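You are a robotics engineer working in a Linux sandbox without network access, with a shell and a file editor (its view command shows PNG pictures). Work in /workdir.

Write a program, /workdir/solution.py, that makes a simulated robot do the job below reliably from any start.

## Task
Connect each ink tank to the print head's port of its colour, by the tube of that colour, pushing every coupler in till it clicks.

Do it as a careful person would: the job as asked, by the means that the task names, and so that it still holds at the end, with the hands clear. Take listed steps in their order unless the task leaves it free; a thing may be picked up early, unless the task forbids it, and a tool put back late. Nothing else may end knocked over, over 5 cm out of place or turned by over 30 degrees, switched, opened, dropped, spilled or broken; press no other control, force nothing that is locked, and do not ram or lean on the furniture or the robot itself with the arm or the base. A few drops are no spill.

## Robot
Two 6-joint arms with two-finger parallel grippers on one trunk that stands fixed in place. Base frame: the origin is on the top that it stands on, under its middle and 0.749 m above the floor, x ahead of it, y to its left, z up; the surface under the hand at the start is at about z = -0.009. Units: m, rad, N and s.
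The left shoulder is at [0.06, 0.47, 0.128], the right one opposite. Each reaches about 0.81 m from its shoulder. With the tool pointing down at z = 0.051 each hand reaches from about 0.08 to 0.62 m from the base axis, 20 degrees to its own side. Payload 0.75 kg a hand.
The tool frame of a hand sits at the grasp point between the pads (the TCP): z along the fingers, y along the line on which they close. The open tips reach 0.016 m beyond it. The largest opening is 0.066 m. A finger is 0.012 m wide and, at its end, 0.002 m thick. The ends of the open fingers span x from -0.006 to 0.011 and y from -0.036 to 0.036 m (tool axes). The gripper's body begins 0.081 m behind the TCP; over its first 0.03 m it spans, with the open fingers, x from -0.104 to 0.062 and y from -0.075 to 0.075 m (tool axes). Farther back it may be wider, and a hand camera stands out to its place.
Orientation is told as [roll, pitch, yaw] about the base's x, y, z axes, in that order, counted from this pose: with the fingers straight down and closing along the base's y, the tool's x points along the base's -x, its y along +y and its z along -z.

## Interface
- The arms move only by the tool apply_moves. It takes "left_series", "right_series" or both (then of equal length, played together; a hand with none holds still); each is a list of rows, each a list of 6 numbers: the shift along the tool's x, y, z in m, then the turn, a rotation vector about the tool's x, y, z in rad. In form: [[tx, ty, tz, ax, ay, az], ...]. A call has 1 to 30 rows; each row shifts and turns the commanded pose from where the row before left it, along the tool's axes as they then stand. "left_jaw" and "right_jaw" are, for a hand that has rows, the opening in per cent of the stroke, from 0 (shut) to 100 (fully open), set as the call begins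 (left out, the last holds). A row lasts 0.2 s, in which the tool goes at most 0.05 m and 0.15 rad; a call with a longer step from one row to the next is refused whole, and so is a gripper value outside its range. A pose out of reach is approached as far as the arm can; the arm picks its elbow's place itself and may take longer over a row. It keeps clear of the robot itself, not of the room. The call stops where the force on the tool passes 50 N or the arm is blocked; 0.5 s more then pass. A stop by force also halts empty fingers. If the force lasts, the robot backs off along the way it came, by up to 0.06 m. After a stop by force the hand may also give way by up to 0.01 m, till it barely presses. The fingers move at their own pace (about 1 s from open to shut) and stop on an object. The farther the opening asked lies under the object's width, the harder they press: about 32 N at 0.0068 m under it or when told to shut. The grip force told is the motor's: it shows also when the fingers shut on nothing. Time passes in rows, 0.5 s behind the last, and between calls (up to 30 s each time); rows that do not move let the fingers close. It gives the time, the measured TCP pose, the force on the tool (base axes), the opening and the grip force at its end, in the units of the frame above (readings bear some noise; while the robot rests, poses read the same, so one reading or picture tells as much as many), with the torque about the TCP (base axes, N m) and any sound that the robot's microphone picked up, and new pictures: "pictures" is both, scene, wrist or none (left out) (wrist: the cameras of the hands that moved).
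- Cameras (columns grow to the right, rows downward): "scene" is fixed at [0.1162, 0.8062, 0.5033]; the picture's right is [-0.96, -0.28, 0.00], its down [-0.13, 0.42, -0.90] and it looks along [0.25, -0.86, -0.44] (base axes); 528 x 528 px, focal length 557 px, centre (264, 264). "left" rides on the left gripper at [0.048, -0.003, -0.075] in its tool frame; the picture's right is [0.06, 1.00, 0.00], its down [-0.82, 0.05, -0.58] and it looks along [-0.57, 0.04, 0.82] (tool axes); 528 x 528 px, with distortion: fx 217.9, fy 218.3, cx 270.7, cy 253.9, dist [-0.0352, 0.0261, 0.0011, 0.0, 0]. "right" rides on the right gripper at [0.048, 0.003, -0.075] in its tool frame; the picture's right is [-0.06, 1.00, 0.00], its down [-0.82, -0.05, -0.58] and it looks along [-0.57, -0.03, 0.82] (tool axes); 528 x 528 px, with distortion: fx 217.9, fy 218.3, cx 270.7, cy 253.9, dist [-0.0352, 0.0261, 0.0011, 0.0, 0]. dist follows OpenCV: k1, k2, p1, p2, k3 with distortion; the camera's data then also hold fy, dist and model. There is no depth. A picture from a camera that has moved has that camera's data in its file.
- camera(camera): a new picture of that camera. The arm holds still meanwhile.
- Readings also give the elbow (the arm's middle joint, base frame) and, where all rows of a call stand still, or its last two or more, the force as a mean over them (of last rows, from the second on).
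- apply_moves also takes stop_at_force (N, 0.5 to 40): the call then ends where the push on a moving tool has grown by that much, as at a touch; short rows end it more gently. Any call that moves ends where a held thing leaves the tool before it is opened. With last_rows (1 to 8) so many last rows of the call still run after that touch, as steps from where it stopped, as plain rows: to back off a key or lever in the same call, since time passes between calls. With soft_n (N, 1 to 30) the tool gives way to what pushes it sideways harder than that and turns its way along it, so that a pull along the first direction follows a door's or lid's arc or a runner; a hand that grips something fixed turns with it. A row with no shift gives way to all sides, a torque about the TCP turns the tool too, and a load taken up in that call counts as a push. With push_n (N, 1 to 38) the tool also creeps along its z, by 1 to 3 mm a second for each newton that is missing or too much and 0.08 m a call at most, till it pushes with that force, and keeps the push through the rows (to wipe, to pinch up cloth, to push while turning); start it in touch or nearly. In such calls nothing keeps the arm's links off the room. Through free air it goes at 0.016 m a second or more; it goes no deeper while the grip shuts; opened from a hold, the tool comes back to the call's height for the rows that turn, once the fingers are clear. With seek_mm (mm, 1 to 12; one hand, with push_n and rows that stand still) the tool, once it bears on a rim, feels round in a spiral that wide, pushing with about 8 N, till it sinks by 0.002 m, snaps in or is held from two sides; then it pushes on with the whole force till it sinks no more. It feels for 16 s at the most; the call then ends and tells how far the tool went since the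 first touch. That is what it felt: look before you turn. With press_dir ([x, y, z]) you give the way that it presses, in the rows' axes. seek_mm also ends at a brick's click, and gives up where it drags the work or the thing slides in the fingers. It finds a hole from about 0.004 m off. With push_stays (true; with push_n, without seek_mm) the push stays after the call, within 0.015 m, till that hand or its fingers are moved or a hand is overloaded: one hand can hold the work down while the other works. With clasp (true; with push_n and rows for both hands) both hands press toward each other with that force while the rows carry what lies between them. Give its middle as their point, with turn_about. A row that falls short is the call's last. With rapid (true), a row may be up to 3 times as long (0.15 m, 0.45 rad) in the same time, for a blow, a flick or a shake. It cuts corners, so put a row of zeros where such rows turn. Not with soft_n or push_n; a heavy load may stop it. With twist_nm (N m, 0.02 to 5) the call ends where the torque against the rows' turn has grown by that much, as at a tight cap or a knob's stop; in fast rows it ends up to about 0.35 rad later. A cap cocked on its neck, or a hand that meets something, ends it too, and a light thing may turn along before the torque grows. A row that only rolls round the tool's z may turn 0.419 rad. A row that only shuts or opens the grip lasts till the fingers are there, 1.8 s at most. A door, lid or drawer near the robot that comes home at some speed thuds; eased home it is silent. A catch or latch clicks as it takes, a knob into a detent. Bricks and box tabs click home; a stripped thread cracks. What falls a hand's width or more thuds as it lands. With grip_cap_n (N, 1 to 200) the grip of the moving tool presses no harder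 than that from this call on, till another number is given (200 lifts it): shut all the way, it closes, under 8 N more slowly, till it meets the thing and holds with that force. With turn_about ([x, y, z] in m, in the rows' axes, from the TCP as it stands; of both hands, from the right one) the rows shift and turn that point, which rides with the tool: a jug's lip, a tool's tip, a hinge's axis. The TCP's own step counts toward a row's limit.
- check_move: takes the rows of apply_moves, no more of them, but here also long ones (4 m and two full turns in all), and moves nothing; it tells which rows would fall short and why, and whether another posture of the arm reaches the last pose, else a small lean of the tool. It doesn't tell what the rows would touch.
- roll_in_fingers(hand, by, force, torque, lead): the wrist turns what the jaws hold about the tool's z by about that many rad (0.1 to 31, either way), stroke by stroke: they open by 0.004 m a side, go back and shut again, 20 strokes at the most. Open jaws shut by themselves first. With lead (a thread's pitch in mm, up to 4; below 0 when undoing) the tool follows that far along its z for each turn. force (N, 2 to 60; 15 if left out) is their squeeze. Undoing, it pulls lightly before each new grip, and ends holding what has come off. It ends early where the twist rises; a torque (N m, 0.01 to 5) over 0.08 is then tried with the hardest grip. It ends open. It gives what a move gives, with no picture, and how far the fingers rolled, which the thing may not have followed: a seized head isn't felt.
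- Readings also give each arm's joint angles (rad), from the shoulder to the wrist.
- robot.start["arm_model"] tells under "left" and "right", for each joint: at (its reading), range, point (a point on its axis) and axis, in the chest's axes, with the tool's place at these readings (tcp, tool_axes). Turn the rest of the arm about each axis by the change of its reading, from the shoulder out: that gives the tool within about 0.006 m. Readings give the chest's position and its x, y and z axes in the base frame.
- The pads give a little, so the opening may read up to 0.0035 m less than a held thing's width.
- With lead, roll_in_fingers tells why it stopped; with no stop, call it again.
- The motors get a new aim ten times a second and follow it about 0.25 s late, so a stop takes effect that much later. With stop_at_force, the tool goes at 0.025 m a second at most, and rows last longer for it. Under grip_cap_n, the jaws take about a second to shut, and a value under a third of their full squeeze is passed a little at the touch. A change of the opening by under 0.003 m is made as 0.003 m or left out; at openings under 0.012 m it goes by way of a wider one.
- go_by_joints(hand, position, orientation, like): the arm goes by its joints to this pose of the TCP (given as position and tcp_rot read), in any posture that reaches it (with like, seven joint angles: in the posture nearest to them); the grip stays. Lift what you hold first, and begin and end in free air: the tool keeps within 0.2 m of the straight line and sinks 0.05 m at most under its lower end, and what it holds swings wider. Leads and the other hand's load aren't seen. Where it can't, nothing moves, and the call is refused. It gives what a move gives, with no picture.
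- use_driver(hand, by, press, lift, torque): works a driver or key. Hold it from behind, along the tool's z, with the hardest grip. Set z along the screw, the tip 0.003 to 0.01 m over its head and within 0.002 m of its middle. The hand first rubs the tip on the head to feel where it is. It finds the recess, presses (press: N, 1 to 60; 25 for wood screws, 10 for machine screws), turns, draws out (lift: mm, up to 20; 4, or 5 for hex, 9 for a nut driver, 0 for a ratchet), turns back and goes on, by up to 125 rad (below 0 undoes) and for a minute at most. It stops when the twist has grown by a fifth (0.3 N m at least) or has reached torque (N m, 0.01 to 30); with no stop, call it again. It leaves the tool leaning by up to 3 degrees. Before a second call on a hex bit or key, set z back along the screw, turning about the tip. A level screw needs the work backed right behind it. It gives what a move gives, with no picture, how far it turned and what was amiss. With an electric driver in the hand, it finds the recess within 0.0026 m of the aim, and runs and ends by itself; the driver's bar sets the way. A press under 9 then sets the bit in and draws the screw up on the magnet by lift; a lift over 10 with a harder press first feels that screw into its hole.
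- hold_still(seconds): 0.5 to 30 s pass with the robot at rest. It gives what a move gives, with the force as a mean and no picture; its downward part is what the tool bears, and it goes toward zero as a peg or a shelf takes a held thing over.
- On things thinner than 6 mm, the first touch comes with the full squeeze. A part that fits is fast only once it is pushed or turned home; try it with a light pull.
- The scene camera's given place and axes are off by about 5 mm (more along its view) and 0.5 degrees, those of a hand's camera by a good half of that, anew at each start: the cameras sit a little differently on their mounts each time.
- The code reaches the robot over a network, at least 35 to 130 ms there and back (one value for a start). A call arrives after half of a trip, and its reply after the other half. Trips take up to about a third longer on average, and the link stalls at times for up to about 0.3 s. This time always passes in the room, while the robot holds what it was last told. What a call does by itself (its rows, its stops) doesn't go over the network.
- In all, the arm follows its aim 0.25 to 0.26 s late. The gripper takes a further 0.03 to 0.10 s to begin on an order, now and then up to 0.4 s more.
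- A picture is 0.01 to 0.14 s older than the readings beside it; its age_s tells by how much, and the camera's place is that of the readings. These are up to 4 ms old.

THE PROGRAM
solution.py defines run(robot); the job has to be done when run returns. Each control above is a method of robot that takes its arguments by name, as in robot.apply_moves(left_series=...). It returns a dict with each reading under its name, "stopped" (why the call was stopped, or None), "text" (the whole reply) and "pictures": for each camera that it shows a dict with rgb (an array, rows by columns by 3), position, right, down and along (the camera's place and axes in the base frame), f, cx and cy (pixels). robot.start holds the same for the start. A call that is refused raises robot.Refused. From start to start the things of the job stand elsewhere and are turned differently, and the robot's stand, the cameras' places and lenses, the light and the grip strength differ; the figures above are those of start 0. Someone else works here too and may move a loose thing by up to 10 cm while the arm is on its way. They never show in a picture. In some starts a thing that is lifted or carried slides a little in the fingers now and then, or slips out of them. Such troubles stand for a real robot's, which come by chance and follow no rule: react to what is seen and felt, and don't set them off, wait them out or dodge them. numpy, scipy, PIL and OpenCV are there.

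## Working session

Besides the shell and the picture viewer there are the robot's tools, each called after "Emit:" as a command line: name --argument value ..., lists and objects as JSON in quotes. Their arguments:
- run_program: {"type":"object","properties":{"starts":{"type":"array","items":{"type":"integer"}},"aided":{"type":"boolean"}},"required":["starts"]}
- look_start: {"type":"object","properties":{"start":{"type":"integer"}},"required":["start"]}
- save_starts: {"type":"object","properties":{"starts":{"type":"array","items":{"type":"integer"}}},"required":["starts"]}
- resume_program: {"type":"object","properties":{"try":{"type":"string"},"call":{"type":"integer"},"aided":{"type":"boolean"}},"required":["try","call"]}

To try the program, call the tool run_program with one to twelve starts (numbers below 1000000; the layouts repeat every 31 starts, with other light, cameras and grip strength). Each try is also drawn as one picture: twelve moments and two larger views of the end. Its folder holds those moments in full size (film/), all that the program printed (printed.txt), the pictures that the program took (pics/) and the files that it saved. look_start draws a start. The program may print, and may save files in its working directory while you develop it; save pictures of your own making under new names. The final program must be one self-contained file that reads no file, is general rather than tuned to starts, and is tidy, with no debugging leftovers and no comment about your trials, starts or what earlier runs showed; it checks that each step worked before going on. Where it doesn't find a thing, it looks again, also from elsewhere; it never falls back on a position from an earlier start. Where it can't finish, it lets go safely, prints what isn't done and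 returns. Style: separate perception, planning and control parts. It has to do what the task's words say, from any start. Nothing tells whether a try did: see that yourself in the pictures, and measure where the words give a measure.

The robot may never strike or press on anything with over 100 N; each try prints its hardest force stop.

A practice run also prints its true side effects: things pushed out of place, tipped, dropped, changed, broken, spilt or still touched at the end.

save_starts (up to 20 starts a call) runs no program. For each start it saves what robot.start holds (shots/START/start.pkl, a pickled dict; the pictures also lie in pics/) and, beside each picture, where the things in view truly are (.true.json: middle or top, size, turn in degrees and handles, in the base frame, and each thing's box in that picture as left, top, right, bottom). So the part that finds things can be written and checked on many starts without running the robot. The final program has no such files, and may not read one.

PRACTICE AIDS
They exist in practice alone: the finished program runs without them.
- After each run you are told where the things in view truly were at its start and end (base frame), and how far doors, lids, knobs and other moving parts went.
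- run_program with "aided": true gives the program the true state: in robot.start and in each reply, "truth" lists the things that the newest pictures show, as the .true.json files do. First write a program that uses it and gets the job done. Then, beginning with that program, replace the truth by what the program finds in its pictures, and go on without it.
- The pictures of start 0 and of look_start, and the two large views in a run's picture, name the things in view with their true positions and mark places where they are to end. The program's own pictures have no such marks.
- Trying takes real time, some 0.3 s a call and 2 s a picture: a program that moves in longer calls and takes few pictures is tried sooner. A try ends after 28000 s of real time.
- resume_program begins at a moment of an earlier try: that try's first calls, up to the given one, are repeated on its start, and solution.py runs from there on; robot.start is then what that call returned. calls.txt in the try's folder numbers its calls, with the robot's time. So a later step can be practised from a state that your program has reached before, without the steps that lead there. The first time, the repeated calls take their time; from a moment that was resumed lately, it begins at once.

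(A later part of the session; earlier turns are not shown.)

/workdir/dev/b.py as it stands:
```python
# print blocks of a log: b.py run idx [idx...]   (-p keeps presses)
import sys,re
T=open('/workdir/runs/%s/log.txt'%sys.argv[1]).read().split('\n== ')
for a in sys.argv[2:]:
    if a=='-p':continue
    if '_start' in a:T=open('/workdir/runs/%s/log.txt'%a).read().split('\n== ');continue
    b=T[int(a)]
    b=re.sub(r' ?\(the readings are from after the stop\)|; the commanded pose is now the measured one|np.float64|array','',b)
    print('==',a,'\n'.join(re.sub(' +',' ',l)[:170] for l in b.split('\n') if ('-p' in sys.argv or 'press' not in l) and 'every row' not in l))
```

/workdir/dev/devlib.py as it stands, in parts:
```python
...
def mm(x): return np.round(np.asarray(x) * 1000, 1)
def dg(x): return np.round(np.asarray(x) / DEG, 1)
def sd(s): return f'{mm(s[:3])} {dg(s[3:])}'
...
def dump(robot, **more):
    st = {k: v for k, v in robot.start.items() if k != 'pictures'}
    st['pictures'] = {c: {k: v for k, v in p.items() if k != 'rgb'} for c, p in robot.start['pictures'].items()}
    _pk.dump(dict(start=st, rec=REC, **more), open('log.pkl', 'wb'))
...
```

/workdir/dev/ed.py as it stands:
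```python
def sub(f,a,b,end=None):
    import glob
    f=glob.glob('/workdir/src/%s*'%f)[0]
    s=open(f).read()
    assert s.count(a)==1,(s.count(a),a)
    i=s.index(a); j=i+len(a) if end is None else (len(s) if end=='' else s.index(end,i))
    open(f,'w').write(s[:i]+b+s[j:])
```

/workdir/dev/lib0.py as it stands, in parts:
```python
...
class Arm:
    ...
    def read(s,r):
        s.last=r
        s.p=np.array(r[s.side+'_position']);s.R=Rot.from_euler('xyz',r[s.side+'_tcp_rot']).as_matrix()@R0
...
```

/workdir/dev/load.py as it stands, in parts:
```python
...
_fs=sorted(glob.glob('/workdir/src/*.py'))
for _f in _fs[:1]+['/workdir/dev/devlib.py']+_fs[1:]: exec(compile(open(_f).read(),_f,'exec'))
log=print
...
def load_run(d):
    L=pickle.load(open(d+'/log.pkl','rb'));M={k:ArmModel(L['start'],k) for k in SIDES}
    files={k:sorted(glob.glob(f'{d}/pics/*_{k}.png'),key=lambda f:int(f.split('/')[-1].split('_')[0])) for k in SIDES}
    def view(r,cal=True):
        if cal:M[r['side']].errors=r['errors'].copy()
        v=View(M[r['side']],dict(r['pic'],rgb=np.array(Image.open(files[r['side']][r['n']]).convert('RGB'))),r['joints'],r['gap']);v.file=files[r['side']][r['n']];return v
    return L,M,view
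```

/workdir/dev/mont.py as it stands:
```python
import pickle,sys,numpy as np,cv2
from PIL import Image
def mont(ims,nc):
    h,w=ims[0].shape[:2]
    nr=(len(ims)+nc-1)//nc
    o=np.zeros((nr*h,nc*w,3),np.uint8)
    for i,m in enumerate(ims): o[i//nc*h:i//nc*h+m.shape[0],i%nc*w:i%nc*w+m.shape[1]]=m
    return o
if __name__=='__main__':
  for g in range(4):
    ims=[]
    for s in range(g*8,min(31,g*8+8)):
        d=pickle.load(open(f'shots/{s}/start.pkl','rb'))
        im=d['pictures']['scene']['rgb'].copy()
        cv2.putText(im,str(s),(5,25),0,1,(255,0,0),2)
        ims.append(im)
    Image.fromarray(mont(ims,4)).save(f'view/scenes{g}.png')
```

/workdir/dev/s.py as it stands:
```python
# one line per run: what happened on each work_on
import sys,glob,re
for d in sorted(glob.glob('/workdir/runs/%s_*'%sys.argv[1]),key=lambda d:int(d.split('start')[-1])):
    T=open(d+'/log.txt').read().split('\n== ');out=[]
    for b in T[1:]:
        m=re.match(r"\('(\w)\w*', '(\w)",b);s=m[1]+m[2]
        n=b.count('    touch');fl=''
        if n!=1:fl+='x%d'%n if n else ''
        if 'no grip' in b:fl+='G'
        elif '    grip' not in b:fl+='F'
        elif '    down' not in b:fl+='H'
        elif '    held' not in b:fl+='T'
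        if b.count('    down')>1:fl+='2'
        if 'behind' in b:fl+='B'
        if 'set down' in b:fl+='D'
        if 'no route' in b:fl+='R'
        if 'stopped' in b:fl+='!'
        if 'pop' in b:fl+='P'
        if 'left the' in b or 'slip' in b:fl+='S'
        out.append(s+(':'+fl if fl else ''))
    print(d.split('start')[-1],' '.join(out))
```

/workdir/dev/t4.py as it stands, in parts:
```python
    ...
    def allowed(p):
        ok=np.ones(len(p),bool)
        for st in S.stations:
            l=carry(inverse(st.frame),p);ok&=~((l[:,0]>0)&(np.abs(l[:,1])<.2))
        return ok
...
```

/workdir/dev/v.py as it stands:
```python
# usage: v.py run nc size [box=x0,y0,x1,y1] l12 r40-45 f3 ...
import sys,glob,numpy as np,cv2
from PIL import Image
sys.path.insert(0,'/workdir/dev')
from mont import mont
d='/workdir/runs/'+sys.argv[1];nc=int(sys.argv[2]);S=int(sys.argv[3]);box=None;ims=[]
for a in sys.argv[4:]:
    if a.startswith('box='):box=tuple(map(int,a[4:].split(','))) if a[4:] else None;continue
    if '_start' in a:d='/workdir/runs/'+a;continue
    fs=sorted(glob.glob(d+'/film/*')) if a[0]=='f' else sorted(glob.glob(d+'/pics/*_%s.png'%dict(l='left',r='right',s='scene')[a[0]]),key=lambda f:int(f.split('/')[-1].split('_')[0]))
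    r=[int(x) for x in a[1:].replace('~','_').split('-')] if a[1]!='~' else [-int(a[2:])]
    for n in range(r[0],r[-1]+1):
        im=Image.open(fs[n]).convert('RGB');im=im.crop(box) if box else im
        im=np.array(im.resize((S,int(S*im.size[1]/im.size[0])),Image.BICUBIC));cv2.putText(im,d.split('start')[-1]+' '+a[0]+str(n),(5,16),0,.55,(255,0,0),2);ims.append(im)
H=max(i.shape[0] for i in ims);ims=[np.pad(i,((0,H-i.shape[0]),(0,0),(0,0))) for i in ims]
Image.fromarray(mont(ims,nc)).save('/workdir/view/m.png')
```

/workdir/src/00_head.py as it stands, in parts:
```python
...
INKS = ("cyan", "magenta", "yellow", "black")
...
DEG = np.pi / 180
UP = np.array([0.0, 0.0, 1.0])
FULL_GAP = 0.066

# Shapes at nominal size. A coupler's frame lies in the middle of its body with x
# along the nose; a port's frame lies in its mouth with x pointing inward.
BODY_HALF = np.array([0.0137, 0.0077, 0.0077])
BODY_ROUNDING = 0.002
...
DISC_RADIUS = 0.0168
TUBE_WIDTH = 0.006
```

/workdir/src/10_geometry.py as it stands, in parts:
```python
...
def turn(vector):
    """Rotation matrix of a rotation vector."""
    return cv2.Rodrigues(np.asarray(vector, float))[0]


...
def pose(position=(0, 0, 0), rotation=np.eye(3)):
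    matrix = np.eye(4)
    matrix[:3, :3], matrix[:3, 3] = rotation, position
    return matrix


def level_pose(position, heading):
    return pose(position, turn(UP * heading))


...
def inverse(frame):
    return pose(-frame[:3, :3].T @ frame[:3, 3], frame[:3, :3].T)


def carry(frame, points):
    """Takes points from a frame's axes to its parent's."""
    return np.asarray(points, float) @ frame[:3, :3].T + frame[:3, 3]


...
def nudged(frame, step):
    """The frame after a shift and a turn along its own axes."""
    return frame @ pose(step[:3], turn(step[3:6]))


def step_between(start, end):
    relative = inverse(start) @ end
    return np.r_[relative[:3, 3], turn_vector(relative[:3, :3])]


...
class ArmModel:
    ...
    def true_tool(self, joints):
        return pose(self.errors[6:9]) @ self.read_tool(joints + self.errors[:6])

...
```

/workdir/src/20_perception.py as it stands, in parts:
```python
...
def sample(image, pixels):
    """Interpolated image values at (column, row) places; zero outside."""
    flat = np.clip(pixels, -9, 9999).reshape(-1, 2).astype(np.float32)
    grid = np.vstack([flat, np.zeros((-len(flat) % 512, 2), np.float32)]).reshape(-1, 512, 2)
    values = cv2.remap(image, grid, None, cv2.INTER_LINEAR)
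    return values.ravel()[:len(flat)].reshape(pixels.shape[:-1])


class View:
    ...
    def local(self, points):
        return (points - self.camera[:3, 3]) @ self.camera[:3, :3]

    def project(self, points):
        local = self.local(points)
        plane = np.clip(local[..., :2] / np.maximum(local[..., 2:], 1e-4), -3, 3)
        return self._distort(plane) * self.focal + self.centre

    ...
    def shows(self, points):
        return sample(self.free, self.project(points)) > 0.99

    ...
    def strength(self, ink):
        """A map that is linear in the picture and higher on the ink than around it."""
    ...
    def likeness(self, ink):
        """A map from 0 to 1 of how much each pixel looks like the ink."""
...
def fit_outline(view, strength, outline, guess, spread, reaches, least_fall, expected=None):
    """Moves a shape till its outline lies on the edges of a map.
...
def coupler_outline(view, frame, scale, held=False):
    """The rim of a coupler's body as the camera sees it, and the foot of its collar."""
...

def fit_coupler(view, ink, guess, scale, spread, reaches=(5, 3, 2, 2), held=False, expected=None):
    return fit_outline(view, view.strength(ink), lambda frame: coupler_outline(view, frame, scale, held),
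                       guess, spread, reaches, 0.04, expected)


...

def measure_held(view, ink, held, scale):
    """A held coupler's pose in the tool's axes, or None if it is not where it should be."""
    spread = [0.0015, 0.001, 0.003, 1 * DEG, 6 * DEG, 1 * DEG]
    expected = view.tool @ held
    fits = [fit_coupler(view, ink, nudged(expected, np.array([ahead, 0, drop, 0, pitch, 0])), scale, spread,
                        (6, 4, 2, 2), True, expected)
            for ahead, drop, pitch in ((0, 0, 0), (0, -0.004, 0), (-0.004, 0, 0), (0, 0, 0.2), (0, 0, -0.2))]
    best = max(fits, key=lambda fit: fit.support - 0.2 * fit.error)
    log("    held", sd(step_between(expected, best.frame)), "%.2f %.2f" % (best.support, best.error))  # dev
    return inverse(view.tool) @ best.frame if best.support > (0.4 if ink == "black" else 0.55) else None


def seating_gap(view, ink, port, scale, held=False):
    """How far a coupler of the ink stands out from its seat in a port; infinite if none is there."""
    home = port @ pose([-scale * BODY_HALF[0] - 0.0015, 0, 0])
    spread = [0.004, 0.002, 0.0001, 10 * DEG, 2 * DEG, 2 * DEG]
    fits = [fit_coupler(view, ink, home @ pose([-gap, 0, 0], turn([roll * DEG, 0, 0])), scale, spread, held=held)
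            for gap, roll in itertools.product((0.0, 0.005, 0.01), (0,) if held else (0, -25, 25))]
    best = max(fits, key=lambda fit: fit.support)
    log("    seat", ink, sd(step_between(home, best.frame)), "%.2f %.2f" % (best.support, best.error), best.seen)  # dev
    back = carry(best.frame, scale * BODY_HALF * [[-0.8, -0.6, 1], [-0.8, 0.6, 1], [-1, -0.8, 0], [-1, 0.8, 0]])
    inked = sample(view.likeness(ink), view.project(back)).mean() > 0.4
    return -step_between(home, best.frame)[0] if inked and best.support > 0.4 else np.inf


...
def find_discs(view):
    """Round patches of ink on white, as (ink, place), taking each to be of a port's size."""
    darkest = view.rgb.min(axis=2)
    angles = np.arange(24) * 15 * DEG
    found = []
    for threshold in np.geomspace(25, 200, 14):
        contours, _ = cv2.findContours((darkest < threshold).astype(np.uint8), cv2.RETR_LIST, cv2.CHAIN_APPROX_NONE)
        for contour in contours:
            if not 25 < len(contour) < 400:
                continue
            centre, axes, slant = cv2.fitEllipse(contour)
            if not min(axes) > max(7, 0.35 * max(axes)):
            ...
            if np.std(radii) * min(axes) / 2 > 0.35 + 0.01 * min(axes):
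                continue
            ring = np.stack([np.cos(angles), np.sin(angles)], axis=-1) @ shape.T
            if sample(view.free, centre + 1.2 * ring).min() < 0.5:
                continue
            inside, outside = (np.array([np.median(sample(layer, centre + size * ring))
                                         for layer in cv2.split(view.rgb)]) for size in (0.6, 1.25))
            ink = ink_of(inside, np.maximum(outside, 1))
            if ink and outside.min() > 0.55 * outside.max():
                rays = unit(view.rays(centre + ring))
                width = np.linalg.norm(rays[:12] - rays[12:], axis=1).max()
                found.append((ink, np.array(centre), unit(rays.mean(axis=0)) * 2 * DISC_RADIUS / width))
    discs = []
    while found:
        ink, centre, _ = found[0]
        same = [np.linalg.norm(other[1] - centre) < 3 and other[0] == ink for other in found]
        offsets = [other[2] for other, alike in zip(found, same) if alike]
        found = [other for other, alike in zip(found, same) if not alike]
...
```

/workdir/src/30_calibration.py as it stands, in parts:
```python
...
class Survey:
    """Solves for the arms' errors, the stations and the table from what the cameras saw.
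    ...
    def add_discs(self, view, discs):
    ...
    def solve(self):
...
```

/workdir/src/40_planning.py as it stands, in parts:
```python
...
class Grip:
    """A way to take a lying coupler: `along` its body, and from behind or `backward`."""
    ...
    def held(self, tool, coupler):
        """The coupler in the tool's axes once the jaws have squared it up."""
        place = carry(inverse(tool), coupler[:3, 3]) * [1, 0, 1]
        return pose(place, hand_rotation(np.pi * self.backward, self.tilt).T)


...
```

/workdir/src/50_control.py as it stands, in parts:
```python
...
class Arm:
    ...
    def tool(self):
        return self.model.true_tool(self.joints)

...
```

```bash
cd /workdir && touch runs/015_start5/log.txt; python dev/s.py 015; cat > dev/t10.py <<'E'
exec(open('dev/load.py').read())
L,M,view=load_run('runs/'+sys.argv[1]);S=Survey(list(M.values()))
for r in L['rec']:
    if r['kind']=='view' and r['tag']=='panel':
        v=view(r,False);D=find_discs(v);S.add_discs(v,D);S.solve()
        print(r['side'][0],r['n'],' '.join('%s(%d,%d,%d)'%(i[0],*mm(p)) for i,p in sorted(D,key=lambda d:-d[1][1])),'|',[mm(s.shape[:3]).round().tolist() for s in S.rows])
E
python dev/t10.py 015_start5; python dev/v.py 015_start5 3 528 l1-3
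```

```text
1 ry ly rc:B! lc lb:H lb rb lm rm:D rm
5 
6 ly rc ry lc lb rb lm:x2 rm:T2 rm:T2 rm:T2 rm:T2 rm:T2 rm:T2!
7 ly:T2 ly ry lc:H lc rc:2D! rc:! rb:! lb:B! lb:FB lb:FB! lb:FB! lb:FB! lb:FB! lm rm
8 ry ly rb:D lb:x3D! lb:B! rb rc lc:D lc lm:D lm rm
9 lb rb ly rm:G rm:G rm:G ry rm:G lm rm:T rm:G lc rc
10 rb ly lb ry lc rc:x2 lm rm:x22
11 ly:2 ry rc lc rb lb lm rm:2B! rm:FB
l 1 y(340,255,9) b(345,201,9) y(365,27,2) c(367,-15,4) b(372,-61,2) | []
l 2 y(468,309,74) b(470,237,77) y(353,33,4) c(355,-10,6) b(360,-55,3) m(364,-100,2) | [[358.0, -38.0, 9.0]]
l 3 c(450,354,79) m(456,286,80) y(463,217,80) b(469,148,82) | [[366.0, -32.0, 10.0], [465.0, 258.0, 83.0]]
l 4 c(452,398,96) m(456,327,98) y(462,258,97) | [[398.0, -49.0, 45.0], [428.0, 267.0, 160.0]]
l 5 y(391,19,51) c(392,-24,52) b(396,-70,52) m(398,-114,52) | [[379.0, -33.0, 44.0], [417.0, 272.0, 149.0]]
l 6 b(366,211,35) y(383,40,34) c(382,-6,36) b(386,-51,36) m(390,-95,36) | [[375.0, -36.0, 41.0], [415.0, 268.0, 146.0]]
l 7 y(378,28,36) c(380,-16,37) | [[375.0, -36.0, 42.0], [415.0, 268.0, 146.0]]
l 8 m(386,-98,36) | [[374.0, -35.0, 39.0], [414.0, 268.0, 143.0]]
r 1 y(359,42,30) c(358,-5,31) b(359,-49,29) m(360,-93,27) | [[359.0, -44.0, 40.0], [407.0, 258.0, 144.0]]
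r 2 b(368,199,22) y(374,27,21) c(373,-18,23) b(374,-62,23) m(375,-107,23) | [[354.0, -48.0, 38.0], [404.0, 254.0, 142.0]]
r 3  | [[354.0, -48.0, 38.0], [404.0, 254.0, 142.0]]
r 4 y(373,32,15) c(370,-16,20) b(372,-60,19) m(373,-104,18) | [[356.0, -47.0, 39.0], [405.0, 255.0, 144.0]]
r 5 b(363,192,25) y(369,20,22) c(367,-25,26) b(369,-69,24) m(371,-114,24) | [[357.0, -47.0, 40.0], [406.0, 255.0, 145.0]]
r 6 y(371,31,29) c(369,-16,31) b(369,-61,32) m(371,-106,32) | [[356.0, -48.0, 40.0], [406.0, 254.0, 144.0]]
r 7 y(368,16,30) c(367,-27,31) b(369,-72,30) m(371,-117,30) | [[356.0, -48.0, 40.0], [406.0, 254.0, 144.0]]
r 8 b(364,-66,34) m(365,-110,34) | [[356.0, -48.0, 40.0], [406.0, 254.0, 144.0]]
r 9 y(363,16,33) | [[356.0, -48.0, 40.0], [406.0, 254.0, 144.0]]
```

View /workdir/view/m.png

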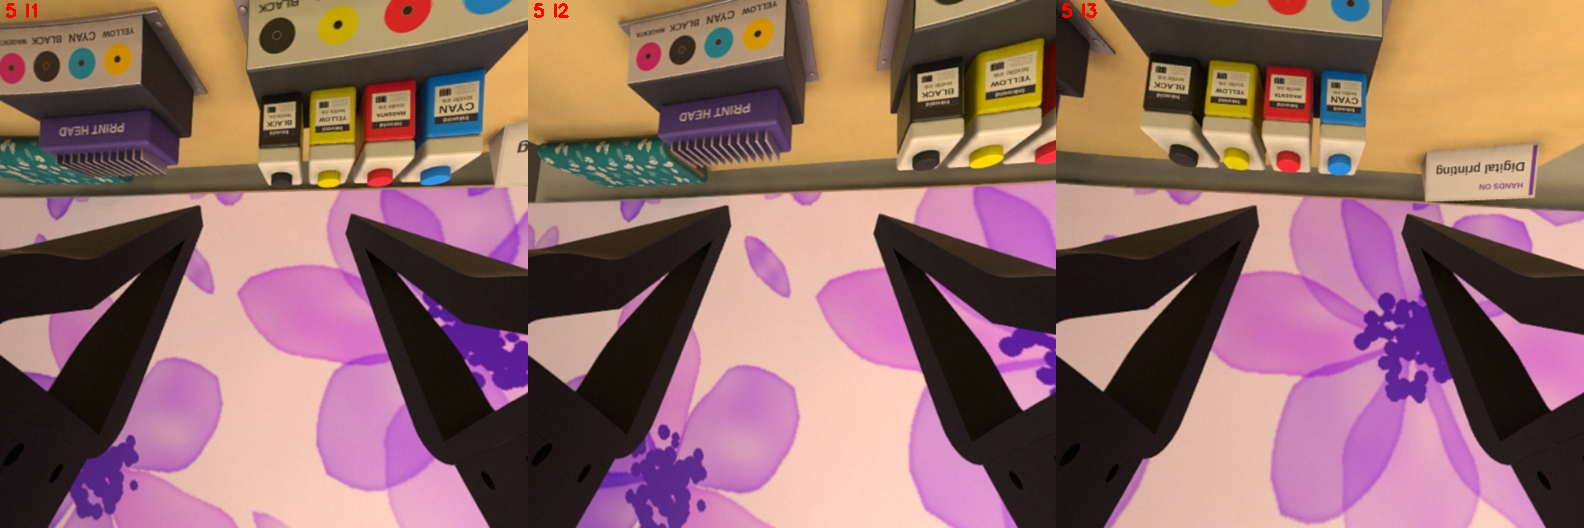

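```bash
cd /workdir && python dev/b.py 015_start7 6 7 8 9 10 015_start1 3 -p | grep -v "saw\|grip\|down\|gap\|disc" | sed 's/(.* hand): the force on the tool passed its limit//' | cut -c1-110
```

```text
== 6 ('right', 'cyan') t 325 views 27 17
 ! 327.0 left plug ['stopped in row 6  at 50 N']
 ! 328.8 left plug ['stopped in row 6  at 50 N']
 held [-1.9 0.8 2.4] [ 2.4 1.3 -1.6] 0.53 0.44
== 7 ('right', 'cyan') t 362 views 27 20
 held [-0.6 0.4 0.4] [ 0.7 -0.6 -0.4] 0.98 0.46
 held [ 0.1 0.4 -0.9] [ 0.7 4.1 -0.3] 0.93 0.32
 touch [-0.4 -1. -0.9]
 press 7 [ 5.6 -0.3 -1.5] [-0.2 -0.5 0.9] [13. 1. 4.] 1
 press 9 [ 7.3 0. -1.4] [-0.4 -0.6 0.8] [21. 6. 0.] 1
 press 11 [ 8.2 0.1 -1.4] [-0.6 -0.7 0.8] [25. 6. 0.] 1
 press 13 [11.1 0.3 -0.8] [-0.9 -1.4 1.2] [26. 4. 2.] 2
 press 0.0 [11.2 -0. -1.2] [-0.2 -0.1 0.4] [1. 4. 2.] 2
== 8 ('right', 'black') t 412 views 27 24
 ! 413.0 left plug ['stopped in row 5  at 63 N']
 ! 414.4 left plug ['stopped in row 5  at 64 N']
 held [ 0. 0.5 -0.4] [ 0.4 -0.5 -0.2] 0.69 0.28
 held [ 0.3 0.5 -0.6] [ 0.2 -0.6 -0.3] 0.69 0.30
 touch [ 0.3 -0.3 0.1]
 press 7 [ 7.1 0.1 -0.3] [-0.5 -0.9 0.7] [ 8. -4. 2.] 2
 press 9 [10.9 0.2 -0.5] [-0.7 -0.9 0.7] [19. 5. 2.] 2
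 press 11 [12.9 0.4 -0.4] [-1. -1. 0.8] [28. 8. 3.] 3
 press 0.0 [13. 0.3 -0.5] [-0.6 -0.5 0.3] [ 0. -0. -3.] 3
== 9 ('left', 'black') t 452 views 27 28
 ! 461.8 left find ['stopped in row 6  at 56 N']
 ! 463.2 left find ['stopped in row 5  at 54 N']
 ! 465.8 left find ['stopped in row 7  at 52 N']
 ! 468.1 left find ['stopped in row 5  at 66 N']
 held [-0.4 0.2 0.5] [-0.4 0.5 -0. ] 0.68 0.24
 held [ 0.2 0.2 -0. ] [-0.3 0.1 0.3] 0.63 0.25
 touch [ 0.9 0.6 -0.5]
 press 7 [ 4.4 0.2 -0.7] [ 0.3 -0.1 -0.4] [12. 0. 4.] 2
 press 9 [ 8. 0.4 -0.9] [ 0.6 -0.2 -0.8] [21. -3. 1.] 2
 press 11 [ 9.2 0.4 -1.1] [ 0.7 -0.1 -0.8] [30. -4. -1.] 2
 press 13 [ 9.8 0.5 -0.9] [ 0.8 -0.2 -0.8] [32. -3. -3.] 2
 press 15 [10.5 0.6 -1. ] [ 0.8 -0.2 -0.9] [36. -2. -2.] 2
 press 17 [10.8 0.8 -0.9] [ 0.9 -0.3 -1.1] [39. -3. -1.] 2
 press 19 [11. 0.8 -0.9] [ 1. -0.3 -1.2] [43. -2. -2.] 2
 press 21 [12.8 0.6 -0.5] [ 1.2 -0.7 -1.4] [43. -2. -1.] 2
 press 23 [14.7 0.5 -0.1] [ 1.4 -1. -1.5] [48. -5. 0.] 2
 ! 540.0 left plug ['stopped in row 2  at 50 N']
 press 25 [15.1 -0.4 -0.3] [ 1.2 -0.8 -1.5] [ 1. 0. -6.] 2
 press 0 [14.8 -0.2 -0.5] [ 0.4 -0.3 -0.7] [ 2. -0. -5.] 2
 seat black [-1.5 0.6 0. ] [-0.5 2.5 -0.3] 0.56 0.31 33
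 behind 0.0
 press 7 [6.7 1. 1.7] [0.2 0.5 0.1] [23. -4. 0.] 2
 press 9 [6.7 1.1 1.7] [0.2 0.5 0.1] [23. -2. -1.] 2
 press 11 [6.7 1.1 1.8] [ 0.2 0.4 -0.1] [28. -1. 0.] 2
 press 13 [6.8 1. 2. ] [ 0.6 0.2 -0.4] [33. -3. 1.] 2
 press 15 [6.9 1.1 2. ] [ 0.7 0.2 -0.5] [35. -1. 1.] 2
 press 17 [7.3 1. 2.2] [ 0.7 0.1 -0.7] [38. 1. -1.] 2
 press 19 [7.6 0.9 2.7] [ 1. -0.1 -1. ] [46. -1. -0.] 2
 press 21 [7.6 0.9 2.7] [ 1. -0.1 -1.1] [48. -2. 1.] 2
 ! 559.4 left plug ['stopped in row 2  at 50 N']
 press 23 [7.4 0.1 2.4] [ 1.1 -0.3 -1.1] [-1. 3. -0.] 2
 press 0 [7. 0.4 1.5] [ 0.3 0.3 -0.2] [-1. 2. -2.] 2
== 10 ('left', 'black') t 563 views 41 28
 seat black [-1.5 0. -0. ] [-0.6 0.3 -0.6] 0.83 0.29 49
 behind 0.0
 press 7 [ 0.9 -0.7 -2.4] [ 0.5 0.3 -0.4] [21. -1. -2.] 2
 press 0.0 [ 1. -0.9 -3.1] [0.2 0.1 0. ] [-1. 2. 0.] 2
== 3 ('right', 'cyan') t 217 views 17 17
 held [ 0.2 0.4 -0.6] [ 0. -1.2 0.3] 0.98 0.38
 held [-0.6 0.5 -0.8] [-0.4 2.3 0.1] 0.95 0.26
 touch [ 0.6 -0.2 -1.1]
 press 7 [ 5.9 0.2 -2.1] [-0.4 -0.5 0.5] [15. 3. 4.] 1
 press 9 [ 7.4 0.9 -1.8] [-0.8 -0.5 0.7] [27. 11. 1.] 1
 press 11 [ 8.2 0.8 -1.8] [-1. -0.4 0.6] [29. 9. -1.] 1
 press 13 [ 9.5 1. -1.7] [-1.4 -0.8 0.8] [34. 9. 1.] 1
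 press 15 [ 9.7 1.1 -1.7] [-1.6 -0.9 0.9] [40. 16. -2.] 1
 press 17 [ 9.7 1.3 -1.5] [-2. -1.3 0.9] [42. 15. -3.] 1
 ! 256.6 right plug ['stopped in row 3  at 50 N']
 press 19 [ 9.8 0.5 -1.4] [-2.3 -1.4 0.9] [1. 4. 2.] 1
 press 0 [ 9.8 0.4 -1.7] [-0.4 -0.1 0. ] [-2. -4. -7.] 1
 seat cyan [-1.8 0.3 -0.1] [-0.1 -2.3 -0.3] 1.00 0.34 58
 behind 0.0
 press 7 [ 5.1 -0.1 1.6] [-0.6 -0.7 0.4] [18. 7. -0.] 1
 press 9 [7.4 0.2 1.9] [-0.7 -0.8 0.9] [22. 5. 1.] 1
 press 11 [9.8 0.2 1.9] [-0.9 -1. 0.8] [28. 10. 2.] 2
 press 0.0 [ 9.7 -0.7 1.3] [-0.3 -0.1 0.2] [-0. 3. 1.] 2
```

```bash
cd /workdir && python - <<'E'
exec(open('dev/load.py').read())
L,M,view=load_run('runs/015_start7')
for r in L['rec']:
    if r['kind']=='move' and (524<r['t']<562) and r['truth']:
        print(r['t'],r['force'][0],[(t['centre'],t['tilt']) for t in r['truth'] if t['name']=='black coupler' and t['centre'][1]>0.1],[e[:30] for e in r['extra'] if 'so far' not in e],end='; ')
print([(r['n'],r['tag'],r['t']) for r in L['rec'] if r['kind']=='view' and r['side']=='left' and 300<r['t']<600])
E
python dev/v.py 015_start7 4 400 l27-34
```

```text
524.3 -3.9 [([0.381, 0.185, 0.041], 88)] []; 525.5 -4.9 [([0.387, 0.184, 0.044], 89)] []; 526.4 -5.5 [([0.389, 0.183, 0.043], 89)] []; 527.8 -5.5 [([0.397, 0.184, 0.043], 89)] []; 529.6 -12.0 [([0.4, 0.184, 0.042], 89)] []; 530.8 -20.9 [([0.404, 0.184, 0.042], 89)] []; 531.9 -29.9 [([0.405, 0.184, 0.042], 89)] []; 533.1 -31.6 [([0.405, 0.183, 0.042], 89)] []; 534.3 -35.5 [([0.406, 0.183, 0.042], 89)] []; 535.5 -38.8 [([0.406, 0.184, 0.042], 89)] []; 536.6 -42.5 [([0.406, 0.184, 0.042], 89)] []; 537.9 -43.0 [([0.406, 0.184, 0.042], 89)] []; 539.0 -47.2 [([0.406, 0.183, 0.042], 88)] []; 540.0 -1.2 [([0.406, 0.183, 0.042], 88)] ['stopped in row 2 (left hand): ']; 540.8 -1.9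 [([0.406, 0.183, 0.042], 88)] []; 541.9 -1.3 [([0.406, 0.183, 0.042], 88)] []; 544.3 0.6 [([0.406, 0.183, 0.042], 88)] []; 545.2 1.0 [([0.406, 0.183, 0.042], 88)] []; 546.2 -0.4 [([0.406, 0.183, 0.042], 88)] []; 548.4 -5.1 [([0.406, 0.183, 0.042], 88)] []; 550.1 -22.6 [([0.406, 0.183, 0.042], 88)] []; 551.3 -23.2 [([0.406, 0.183, 0.042], 88)] []; 552.5 -27.9 [([0.406, 0.183, 0.042], 88)] []; 553.8 -32.5 [([0.406, 0.183, 0.042], 88)] []; 555.0 -34.9 [([0.406, 0.183, 0.042], 88)] []; 556.1 -38.3 [([0.406, 0.183, 0.042], 87)] []; 557.3 -45.9 [([0.406, 0.184, 0.042], 87)] []; 558.5 -47.9 [([0.406, 0.184, 0.042], 87)] []; 559.4 1.1 [([0.406, 0.183, 0.042], 87)] ['stopped in row 2 (left hand): ']; 560.2 0.8 [([0.406, 0.183, 0.042], 88)] []; 561.4 1.4 [([0.406, 0.183, 0.042], 88)] []; [(26, 'take', 303.3), (27, 'plug', 308.4), (28, 'find', 471.7), (29, 'find', 474.6), (30, 'find', 480.0), (31, 'find', 484.7), (32, 'find', 487.9), (33, 'find', 491.0), (34, 'find', 494.5), (35, 'find', 501.0), (36, 'hover', 512.1), (37, 'take', 517.6), (38, 'plug', 522.8), (39, 'plug', 540.8), (40, 'plug', 546.2), (41, 'plug', 560.2), (42, 'latch', 564.9), (43, 'latch', 569.7), (44, 'latch', 574.3), (45, 'latch', 578.8), (46, 'latch', 583.4), (47, 'latch', 596.1)]
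```

View /workdir/view/m.png

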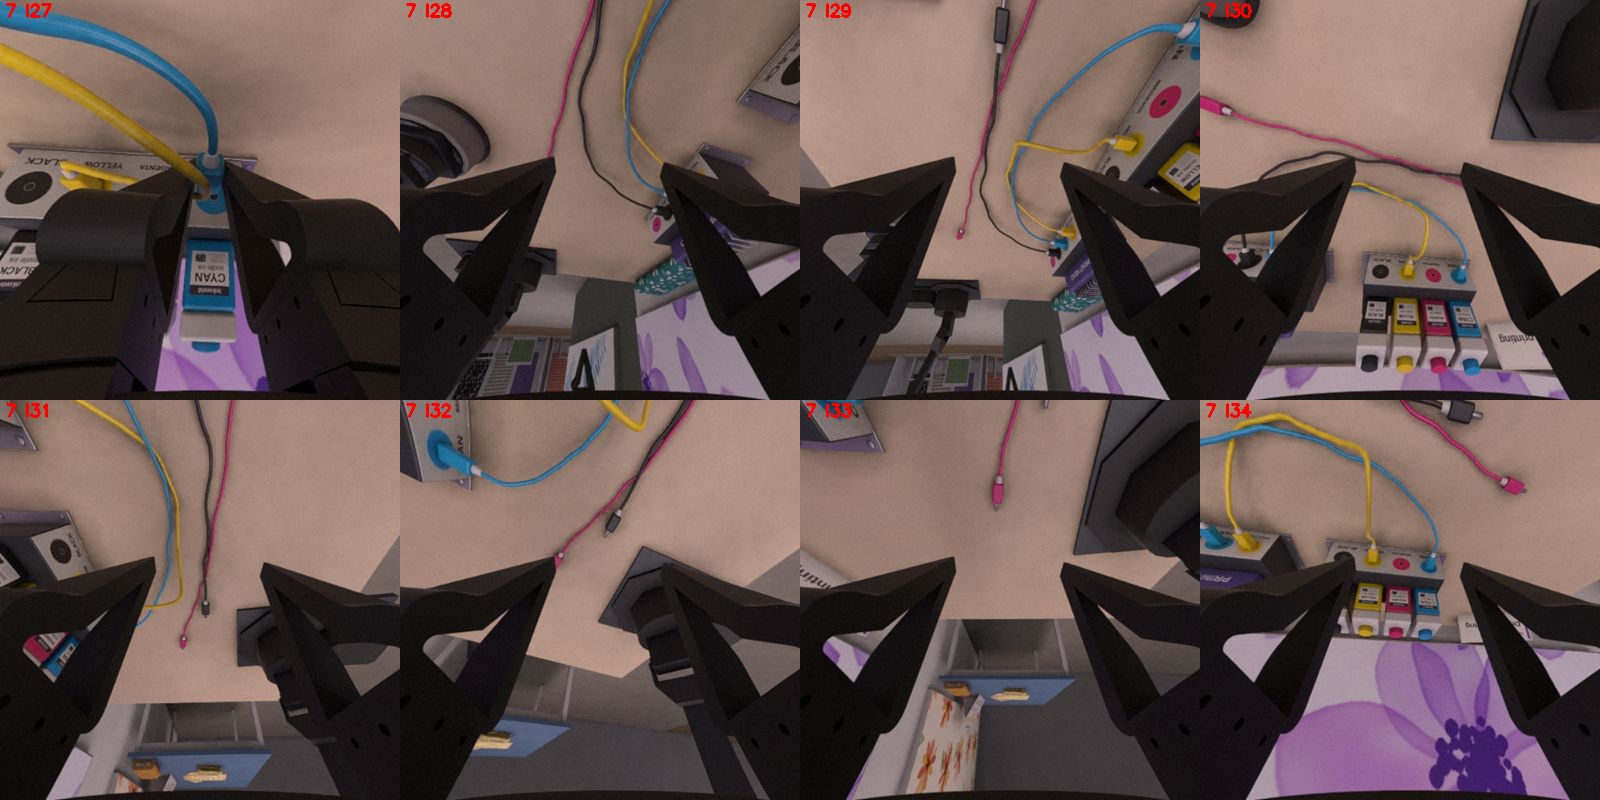

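```bash
cd /workdir && python dev/b.py 015_start7 4 5; python dev/v.py 015_start7 4 400 box=114,20,414,320 l22 l24-27 box=170,130,370,330 l39-41
```

```text
== 4 ('left', 'cyan') t 253 views 20 17
 saw 
 saw lc(383,226,0,29|1.18)
 grip -12.0 10.0 True clear 11.9
 saw 
== 5 ('left', 'cyan') t 281 views 23 17
 saw lc(383,227,0,28|1.17)
 grip 26.0 -10.0 False clear 10.4
 saw lc(384,226,0,28|1.27)
 down [ 4.6 3.7 -2.5] [-1. 0.5 -0.4] [-24.3 11.9 20.8]
 gap -0.3 21.5
 held [2.4 0.1 0.8] [-0.3 -1.4 0.7] 0.68 0.32
 held [1.4 0.3 1.1] [-0.3 1.9 0.5] 0.73 0.39
 disc [-0. 0.2 0.1] [ 0. -0. 0.] 14 1.00 0.18 [0. 0. 0.]
 touch [-0. -1.3 -0.6]
```

View /workdir/view/m.png

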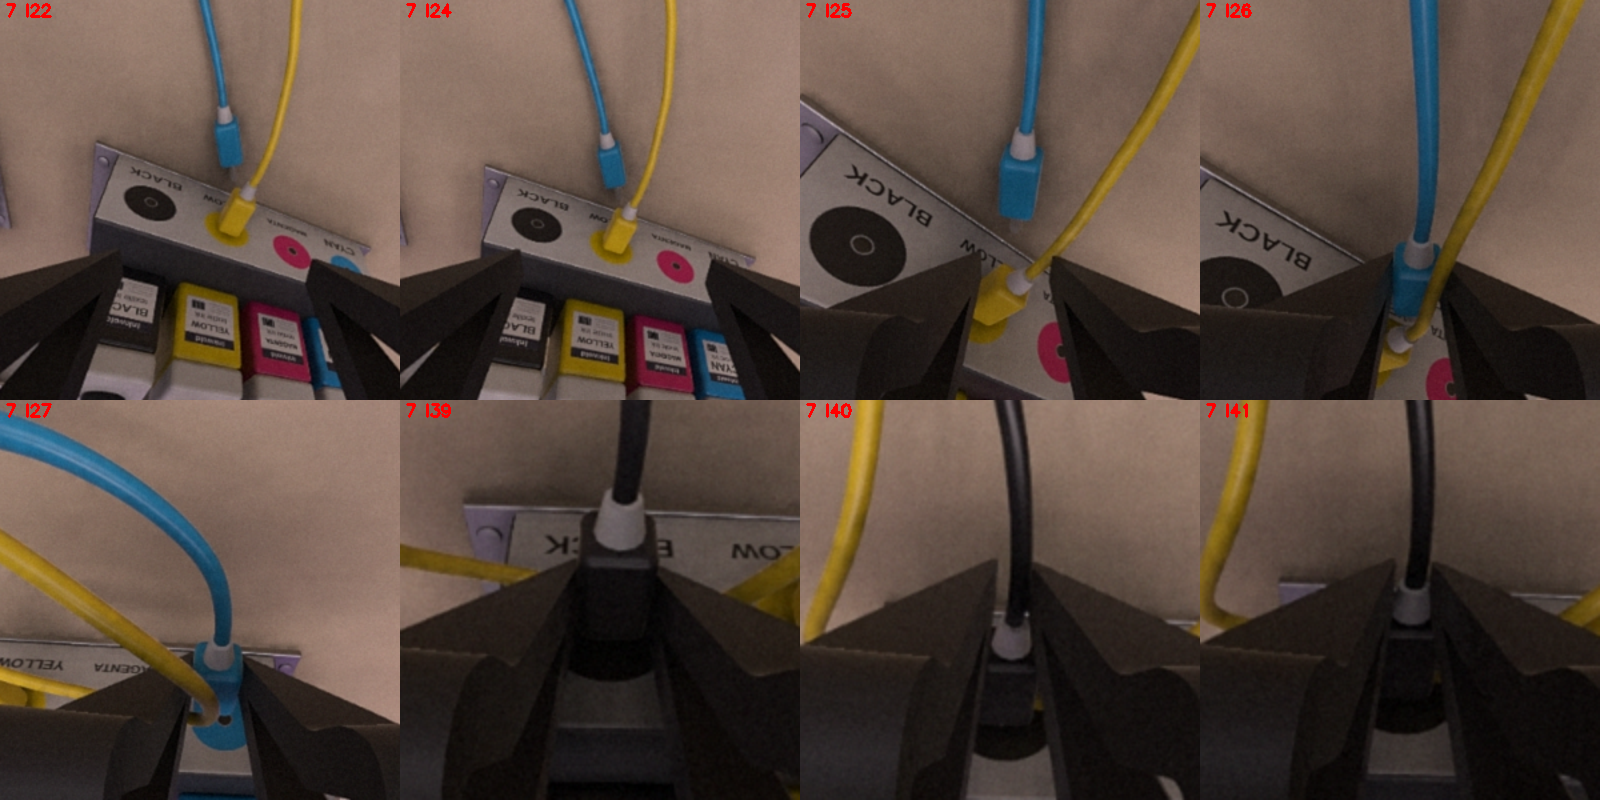

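```bash
cd /workdir && cat > dev/t11.py <<'E'
exec(open('dev/load.py').read())
import re
log=lambda *a:None
D=[]
for d in sorted(glob.glob('runs/01[45]_*')):
    L,M,view=load_run(d);rec=L['rec'];tb,sc=L['general'];H=tb+sc*BODY_HALF[2]
    B=open(d+'/log.txt').read().split('\n== ')[1:]
    ts=[float(re.search(r' t (\d+)',b)[1]) for b in B]+[1e9]
    for b,t0,t1 in zip(B,ts,ts[1:]):
        side,ink=re.match(r"\('(\w+)', '(\w+)",b).groups()
        if '    held' not in b:continue
        R=[r for r in rec if t0<r['t']<=t1 and r['side']==side]
        g=re.findall(r'grip (\S+) (\S+) (\w+)',b)[-1];g=Grip(float(g[0])*DEG,float(g[1])*DEG,g[2]=='True',0)
        c=[float(x) for x in re.findall(side[0]+ink[0]+r'\((.*?)\|',b)[-1].split(',')]
        c=level_pose(np.array(c[:3])/1000+[.0005,.0005*np.sign(c[1]),H],c[3]*DEG)
        T=M[side].true_tool(view([r for r in R if r['kind']=='view'][0]) and [r for r in R if r['tag']=='take' and r['kind']=='move'][-2]['joints'])
        V=[r for r in R if r['tag'] in('take','plug') and r['kind']=='view'][:2]
        D.append((d,ink,g.held(T,c),sc,V,g.lean))
pickle.dump(D,open('dev/helds.pkl','wb'));print(len(D))
E
python dev/t11.py; cat > dev/t12.py <<'E'
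exec(open('dev/load.py').read())
log=lambda *a:None
D=pickle.load(open('dev/helds.pkl','rb'));last=None;rows=[]
def covered(view,ink,held,scale):
    grid=np.linspace(-.85,.85,9)
    pts=scale*BODY_HALF*np.array([[x,y,1] for x in grid for y in grid])
    px=view.project(carry(view.tool@held,pts))
    oth=np.max([sample(view.likeness(k),px) for k in INKS if k!=ink],axis=0)
    return np.mean((oth>.5)&(sample(view.likeness(ink),px)<.5))
for d,ink,taken,sc,V,lean in D:
    if d!=last:L,M,view=load_run(d);last=d
    hs=[]
    for r in V:
        v=view(r);h=measure_held(v,ink,taken,sc);hs.append(h);c=covered(v,ink,taken if h is None else h,sc)
        if c>0.01:print(d[5:],r['side'][0]+str(r['n']),ink,'covered %.2f'%c,h is None)
    if len(V)==2 and all(h is not None for h in hs):
        t=min([t for t in r['truth'] if t['name']==ink+' coupler'],key=lambda t:np.linalg.norm(t['centre']-v.tool[:3,3]))
        rows.append((ink,90-t['tilt'],*[dg(np.arcsin((v.tool@h)[2,0])) for h in [taken]+hs]))
for ink in INKS:print(ink,' | '.join('%d: %.0f %.0f'%(r[1],r[3],r[4]) for r in rows if r[0]==ink))
E
python dev/t12.py
```

```text
135
014_start2 l21 cyan covered 0.01 False
014_start4 r21 cyan covered 0.07 False
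014_start4 r22 cyan covered 0.01 False
014_start5 l18 cyan covered 0.02 False
014_start5 l21 cyan covered 0.02 False
014_start5 l24 cyan covered 0.04 False
014_start5 l42 cyan covered 0.02 False
014_start5 l66 cyan covered 0.02 False
014_start5 l75 cyan covered 0.02 False
015_start7 l26 cyan covered 0.35 False
015_start7 l27 cyan covered 0.31 False
015_start8 r20 black covered 0.31 True
015_start8 l35 cyan covered 0.02 False
cyan 0: 1 0 | 1: -0 -3 | -1: 1 -0 | 1: 0 -1 | 0: 1 -0 | -1: 2 -1 | 1: -1 -1 | 0: 0 -5 | 1: 0 -1 | 0: 0 -1 | 0: 2 -1 | 0: 1 -2 | -1: 2 0 | 0: 0 -0 | 4: -3 -4 | 0: -0 -1 | 0: 1 1 | 0: 1 -0 | 2: -1 -1 | 2: 2 -1 | 2: 1 -4 | -5: 1 5 | -3: -1 3 | 1: -0 -5 | 0: 1 -2
magenta 0: 2 2 | -3: 1 5 | 1: 0 0 | 0: 1 -1 | 0: 2 3 | 0: 4 6 | 0: 1 -0 | 1: 1 0 | 1: 0 1 | 1: 1 0 | -4: -3 4 | 0: 1 0 | 0: -0 1 | 1: 1 1 | 0: 0 -2 | 1: 2 1 | 0: 2 2 | 1: 1 1 | -4: 2 6 | 1: 2 2 | 0: 2 2 | -2: 2 3 | 1: 1 2
yellow 0: 0 0 | -5: 2 5 | -1: 2 -0 | 0: 1 0 | 0: 2 1 | 0: 0 0 | 0: 2 1 | 0: 1 0 | 1: 0 0 | 0: 1 1 | 0: 1 2 | 0: 1 2 | 0: 1 2 | -3: 4 4 | -3: 1 5 | 5: -4 -3 | 0: 1 0 | -1: 1 -0 | 0: 1 1 | 0: 2 1 | -1: -0 -2 | -1: 1 -3 | -4: 1 5 | 1: 0 -1 | 0: 0 -0 | 0: 1 1 | -1: 1 -1 | -1: 1 0 | 0: 1 4 | 0: 2 1
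black 0: 0 1 | 0: 1 0 | 1: -0 0 | 1: -0 0 | 1: -0 1 | 0: 1 1 | 0: 1 1 | 1: -0 -2 | 0: 1 1 | 1: -0 -0 | 1: 0 1 | -1: 1 1 | 1: -0 -0 | -1: -5 -7 | 0: 1 1 | 0: -0 -1 | 1: 1 1 | 1: 0 1 | 0: 1 2 | 1: 0 0 | 2: -1 -1 | -1: 1 0 | -1: 1 1 | 0: -0 -0 | 0: 1 -0 | 0: 1 2
```

```bash
cd /workdir && python - <<'E'
exec(open('dev/ed.py').read())
# perception
sub('20','def measure_held','''def find_tube(views, ink, height, allowed):
    """Straight, free pieces of a tube that lie on the table in every view that shows them."""
    steps = np.mgrid[0.03:0.5:0.002, -0.55:0.55:0.002].reshape(2, -1)
    places = np.column_stack([*steps, np.full(steps.shape[1], height)])

    def inked(points, inks):
        flat = points.reshape(-1, 3)
        shown = np.array([view.shows(flat) & allowed(view, flat) & (view.local(flat)[:, 2] < 0.3) for view in views])
        values = [np.max([sample(view.likeness(name), view.project(flat)) for name in inks], axis=0) for view in views]
        return (np.sum(shown * values, axis=0) / np.maximum(shown.sum(axis=0), 1)).reshape(points.shape[:-1])

    places = places[inked(places, [ink]) > 0.8]
    if not len(places):
        return []
    headings = np.arange(12) * 15 * DEG
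    patch = 0.001 * np.array([[[x, y, 0] for x in (-12, -6, 0, 6, 12)] for y in (0, -14, -9, 9, 14)])
    points = places[:, None, None, None] + np.array([patch @ turn(UP * heading).T for heading in headings])
    scores = inked(points[:, :, 0], [ink]).mean(axis=2) - inked(points[:, :, 1:], INKS).max(axis=(2, 3))
    return [level_pose(place, headings[row.argmax()]) for place, row in zip(places, scores) if row.max() > 0.7]


def cocked_by(gap, scale):
    """How far a coupler is rolled between the jaws, going by how wide they stand."""
    flat = 2 * scale * (BODY_HALF[1] - BODY_ROUNDING)
    widening = (gap + PAD_GIVE - 2 * scale * BODY_ROUNDING) / flat
    return np.arcsin(np.clip(widening ** 2 - 1, 0, 1)) / 2


def measure_held(view, ink, held, scale):
    """A held coupler's pose in the tool's axes, but for its roll; None if it is not where it should be."""
    spread = [0.0015, 0.001, 0.003, 1 * DEG, 6 * DEG, 1 * DEG]
    slides = ((0, 0, 0), (0, -0.004, 0), (-0.004, 0, 0), (0, 0, 0.2), (0, 0, -0.2))
    cocked = cocked_by(view.gap, scale)
    fits = []
    for roll, (ahead, drop, pitch) in itertools.product((cocked, -cocked) if cocked > 4 * DEG else (0.0,), slides):
        rolled = pose(rotation=turn([roll, 0, 0]))
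        guess = nudged(view.tool @ held, np.array([ahead, 0, drop, 0, pitch, 0]))

        def outline(frame):
            return [part @ rolled[:3, :3].T for part in coupler_outline(view, frame @ rolled, scale, held=True)]

        fits.append(fit_outline(view, view.strength(ink), outline, guess, spread, (6, 4, 2, 2), 0.04, view.tool @ held))
    best = max(fits, key=lambda fit: fit.support - 0.2 * fit.error)
    log("    held", sd(step_between(view.tool @ held, best.frame)), "%.2f %.2f" % (best.support, best.error), dg(cocked))  # dev
    return inverse(view.tool) @ best.frame if best.support > (0.4 if ink == "black" else 0.55) else None


def is_covered(view, ink, held, scale):
    """Whether another tube is caught between the fingers above a held coupler."""
    steps = np.linspace(-0.85, 0.85, 9)
    pixels = view.project(carry(view.tool @ held, scale * BODY_HALF * [[x, y, 1] for x in steps for y in steps]))
    foreign = np.max([sample(view.likeness(other), pixels) for other in INKS if other != ink], axis=0) > 0.5
    if np.mean(foreign & (sample(view.likeness(ink), pixels) < 0.5)) > 0.14: log("    covered")  # dev
    return np.mean(foreign & (sample(view.likeness(ink), pixels) < 0.5)) > 0.14


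''','def seating_gap')
sub('20','''def fit_coupler(view, ink, guess, scale, spread, reaches=(5, 3, 2, 2), held=False, expected=None):''','''def fit_coupler(view, ink, guess, scale, spread, held=False):''')
sub('20','guess, spread, reaches, 0.04, expected)','guess, spread, (5, 3, 2, 2), 0.04)')
sub('20','(0,) if held else (0, -25, 25))]','(0, -25, 25))]')
sub('20','''            if ink and outside.min() > 0.55 * outside.max():
''','''            hole = sample(brightest, centre + 0.1 * ring).min() / max(inside.max(), 1)
            if ink: HOLES.append((ink, min(axes), hole))  # dev
            if ink and outside.min() > 0.55 * outside.max() and (hole < 0.85 or ink == "black"):
''')
sub('20','    darkest = view.rgb.min(axis=2)\n','    darkest, brightest = view.rgb.min(axis=2), view.rgb.max(axis=2)\n')
sub('00','FULL_GAP = 0.066\n','FULL_GAP = 0.066\nPAD_GIVE = 0.0003\n')
sub('00','TUBE_WIDTH = 0.006\n','TUBE_WIDTH = 0.006\nTUBE_REACH = 0.48\n')
open('dev/devlib.py','a').write('HOLES = []\n')
E
python - <<'E'
exec(open('dev/load.py').read())
for d in ('015_start5','015_start7','014_start4','015_start10'):
    L,M,view=load_run('runs/'+d)
    for r in [r for r in L['rec'] if r['kind']=='view' and r['tag']=='panel' and r['n']<=(3 if d[-1]=='5' else 1)]:
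        HOLES.clear();v=view(r,False);D=find_discs(v)
        print(d,r['side'][0],r['n'],' '.join('%s(%d,%d)'%(i[0],*mm(p)[1:]) for i,p in sorted(D,key=lambda d:-d[1][1])),'|',sorted(set('%s%d'%(i[0],10*h) for i,a,h in HOLES if i!='black')))
E
```

```text
015_start5 l 1 y(255,9) b(201,9) y(27,2) c(-15,4) b(-61,2) | ['c4', 'c9', 'm10', 'm12', 'm5', 'y1', 'y2']
015_start5 l 2 b(237,77) y(33,4) c(-10,6) b(-55,3) m(-100,2) | ['c3', 'm10', 'm11', 'm3', 'm4', 'm5', 'y10', 'y2']
015_start5 l 3 b(151,77) | ['c10', 'm10', 'y10']
015_start5 r 1 y(42,30) c(-5,31) b(-49,29) m(-93,27) | ['c3', 'm10', 'm11', 'm13', 'm2', 'm3', 'm4', 'm9', 'y2', 'y5']
015_start5 r 2 b(206,32) y(34,23) c(-11,25) b(-55,22) m(-100,21) | ['c3', 'c7', 'm10', 'm11', 'm12', 'm2', 'm3', 'm4', 'm9', 'y2', 'y3', 'y5']
015_start5 r 3  | ['m10', 'm11', 'm12', 'm13', 'm9']
015_start7 l 1 c(336,25) m(281,26) y(227,26) b(173,34) y(15,39) c(-27,42) b(-73,43) | ['c10', 'c2', 'm10', 'm11', 'm12', 'm3', 'm4', 'y10', 'y11', 'y2', 'y3', 'y6']
015_start7 r 1 y(22,30) c(-23,31) b(-68,32) m(-112,32) | ['c2', 'm10', 'm2', 'm3', 'm8', 'm9', 'y2', 'y3', 'y5']
014_start4 l 1 c(414,24) m(361,25) y(308,24) b(252,30) y(88,27) c(46,32) b(0,33) m(-43,34) | ['c11', 'c3', 'c4', 'm3', 'm4', 'm5', 'y10', 'y3']
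014_start4 r 1 y(123,34) c(68,41) b(23,42) m(-20,42) | ['c11', 'c4', 'm11', 'm5', 'y4', 'y9']
015_start10 l 1 c(339,15) m(286,15) y(232,14) b(185,97) b(179,21) y(16,20) c(-25,24) b(-68,26) m(-115,26) | ['c2', 'c3', 'm2', 'm3', 'm4', 'y10', 'y2', 'y3']
015_start10 r 1 y(27,21) c(-21,24) b(-65,23) m(-109,22) | ['c10', 'c12', 'c3', 'm11', 'm3', 'y2', 'y3']
```

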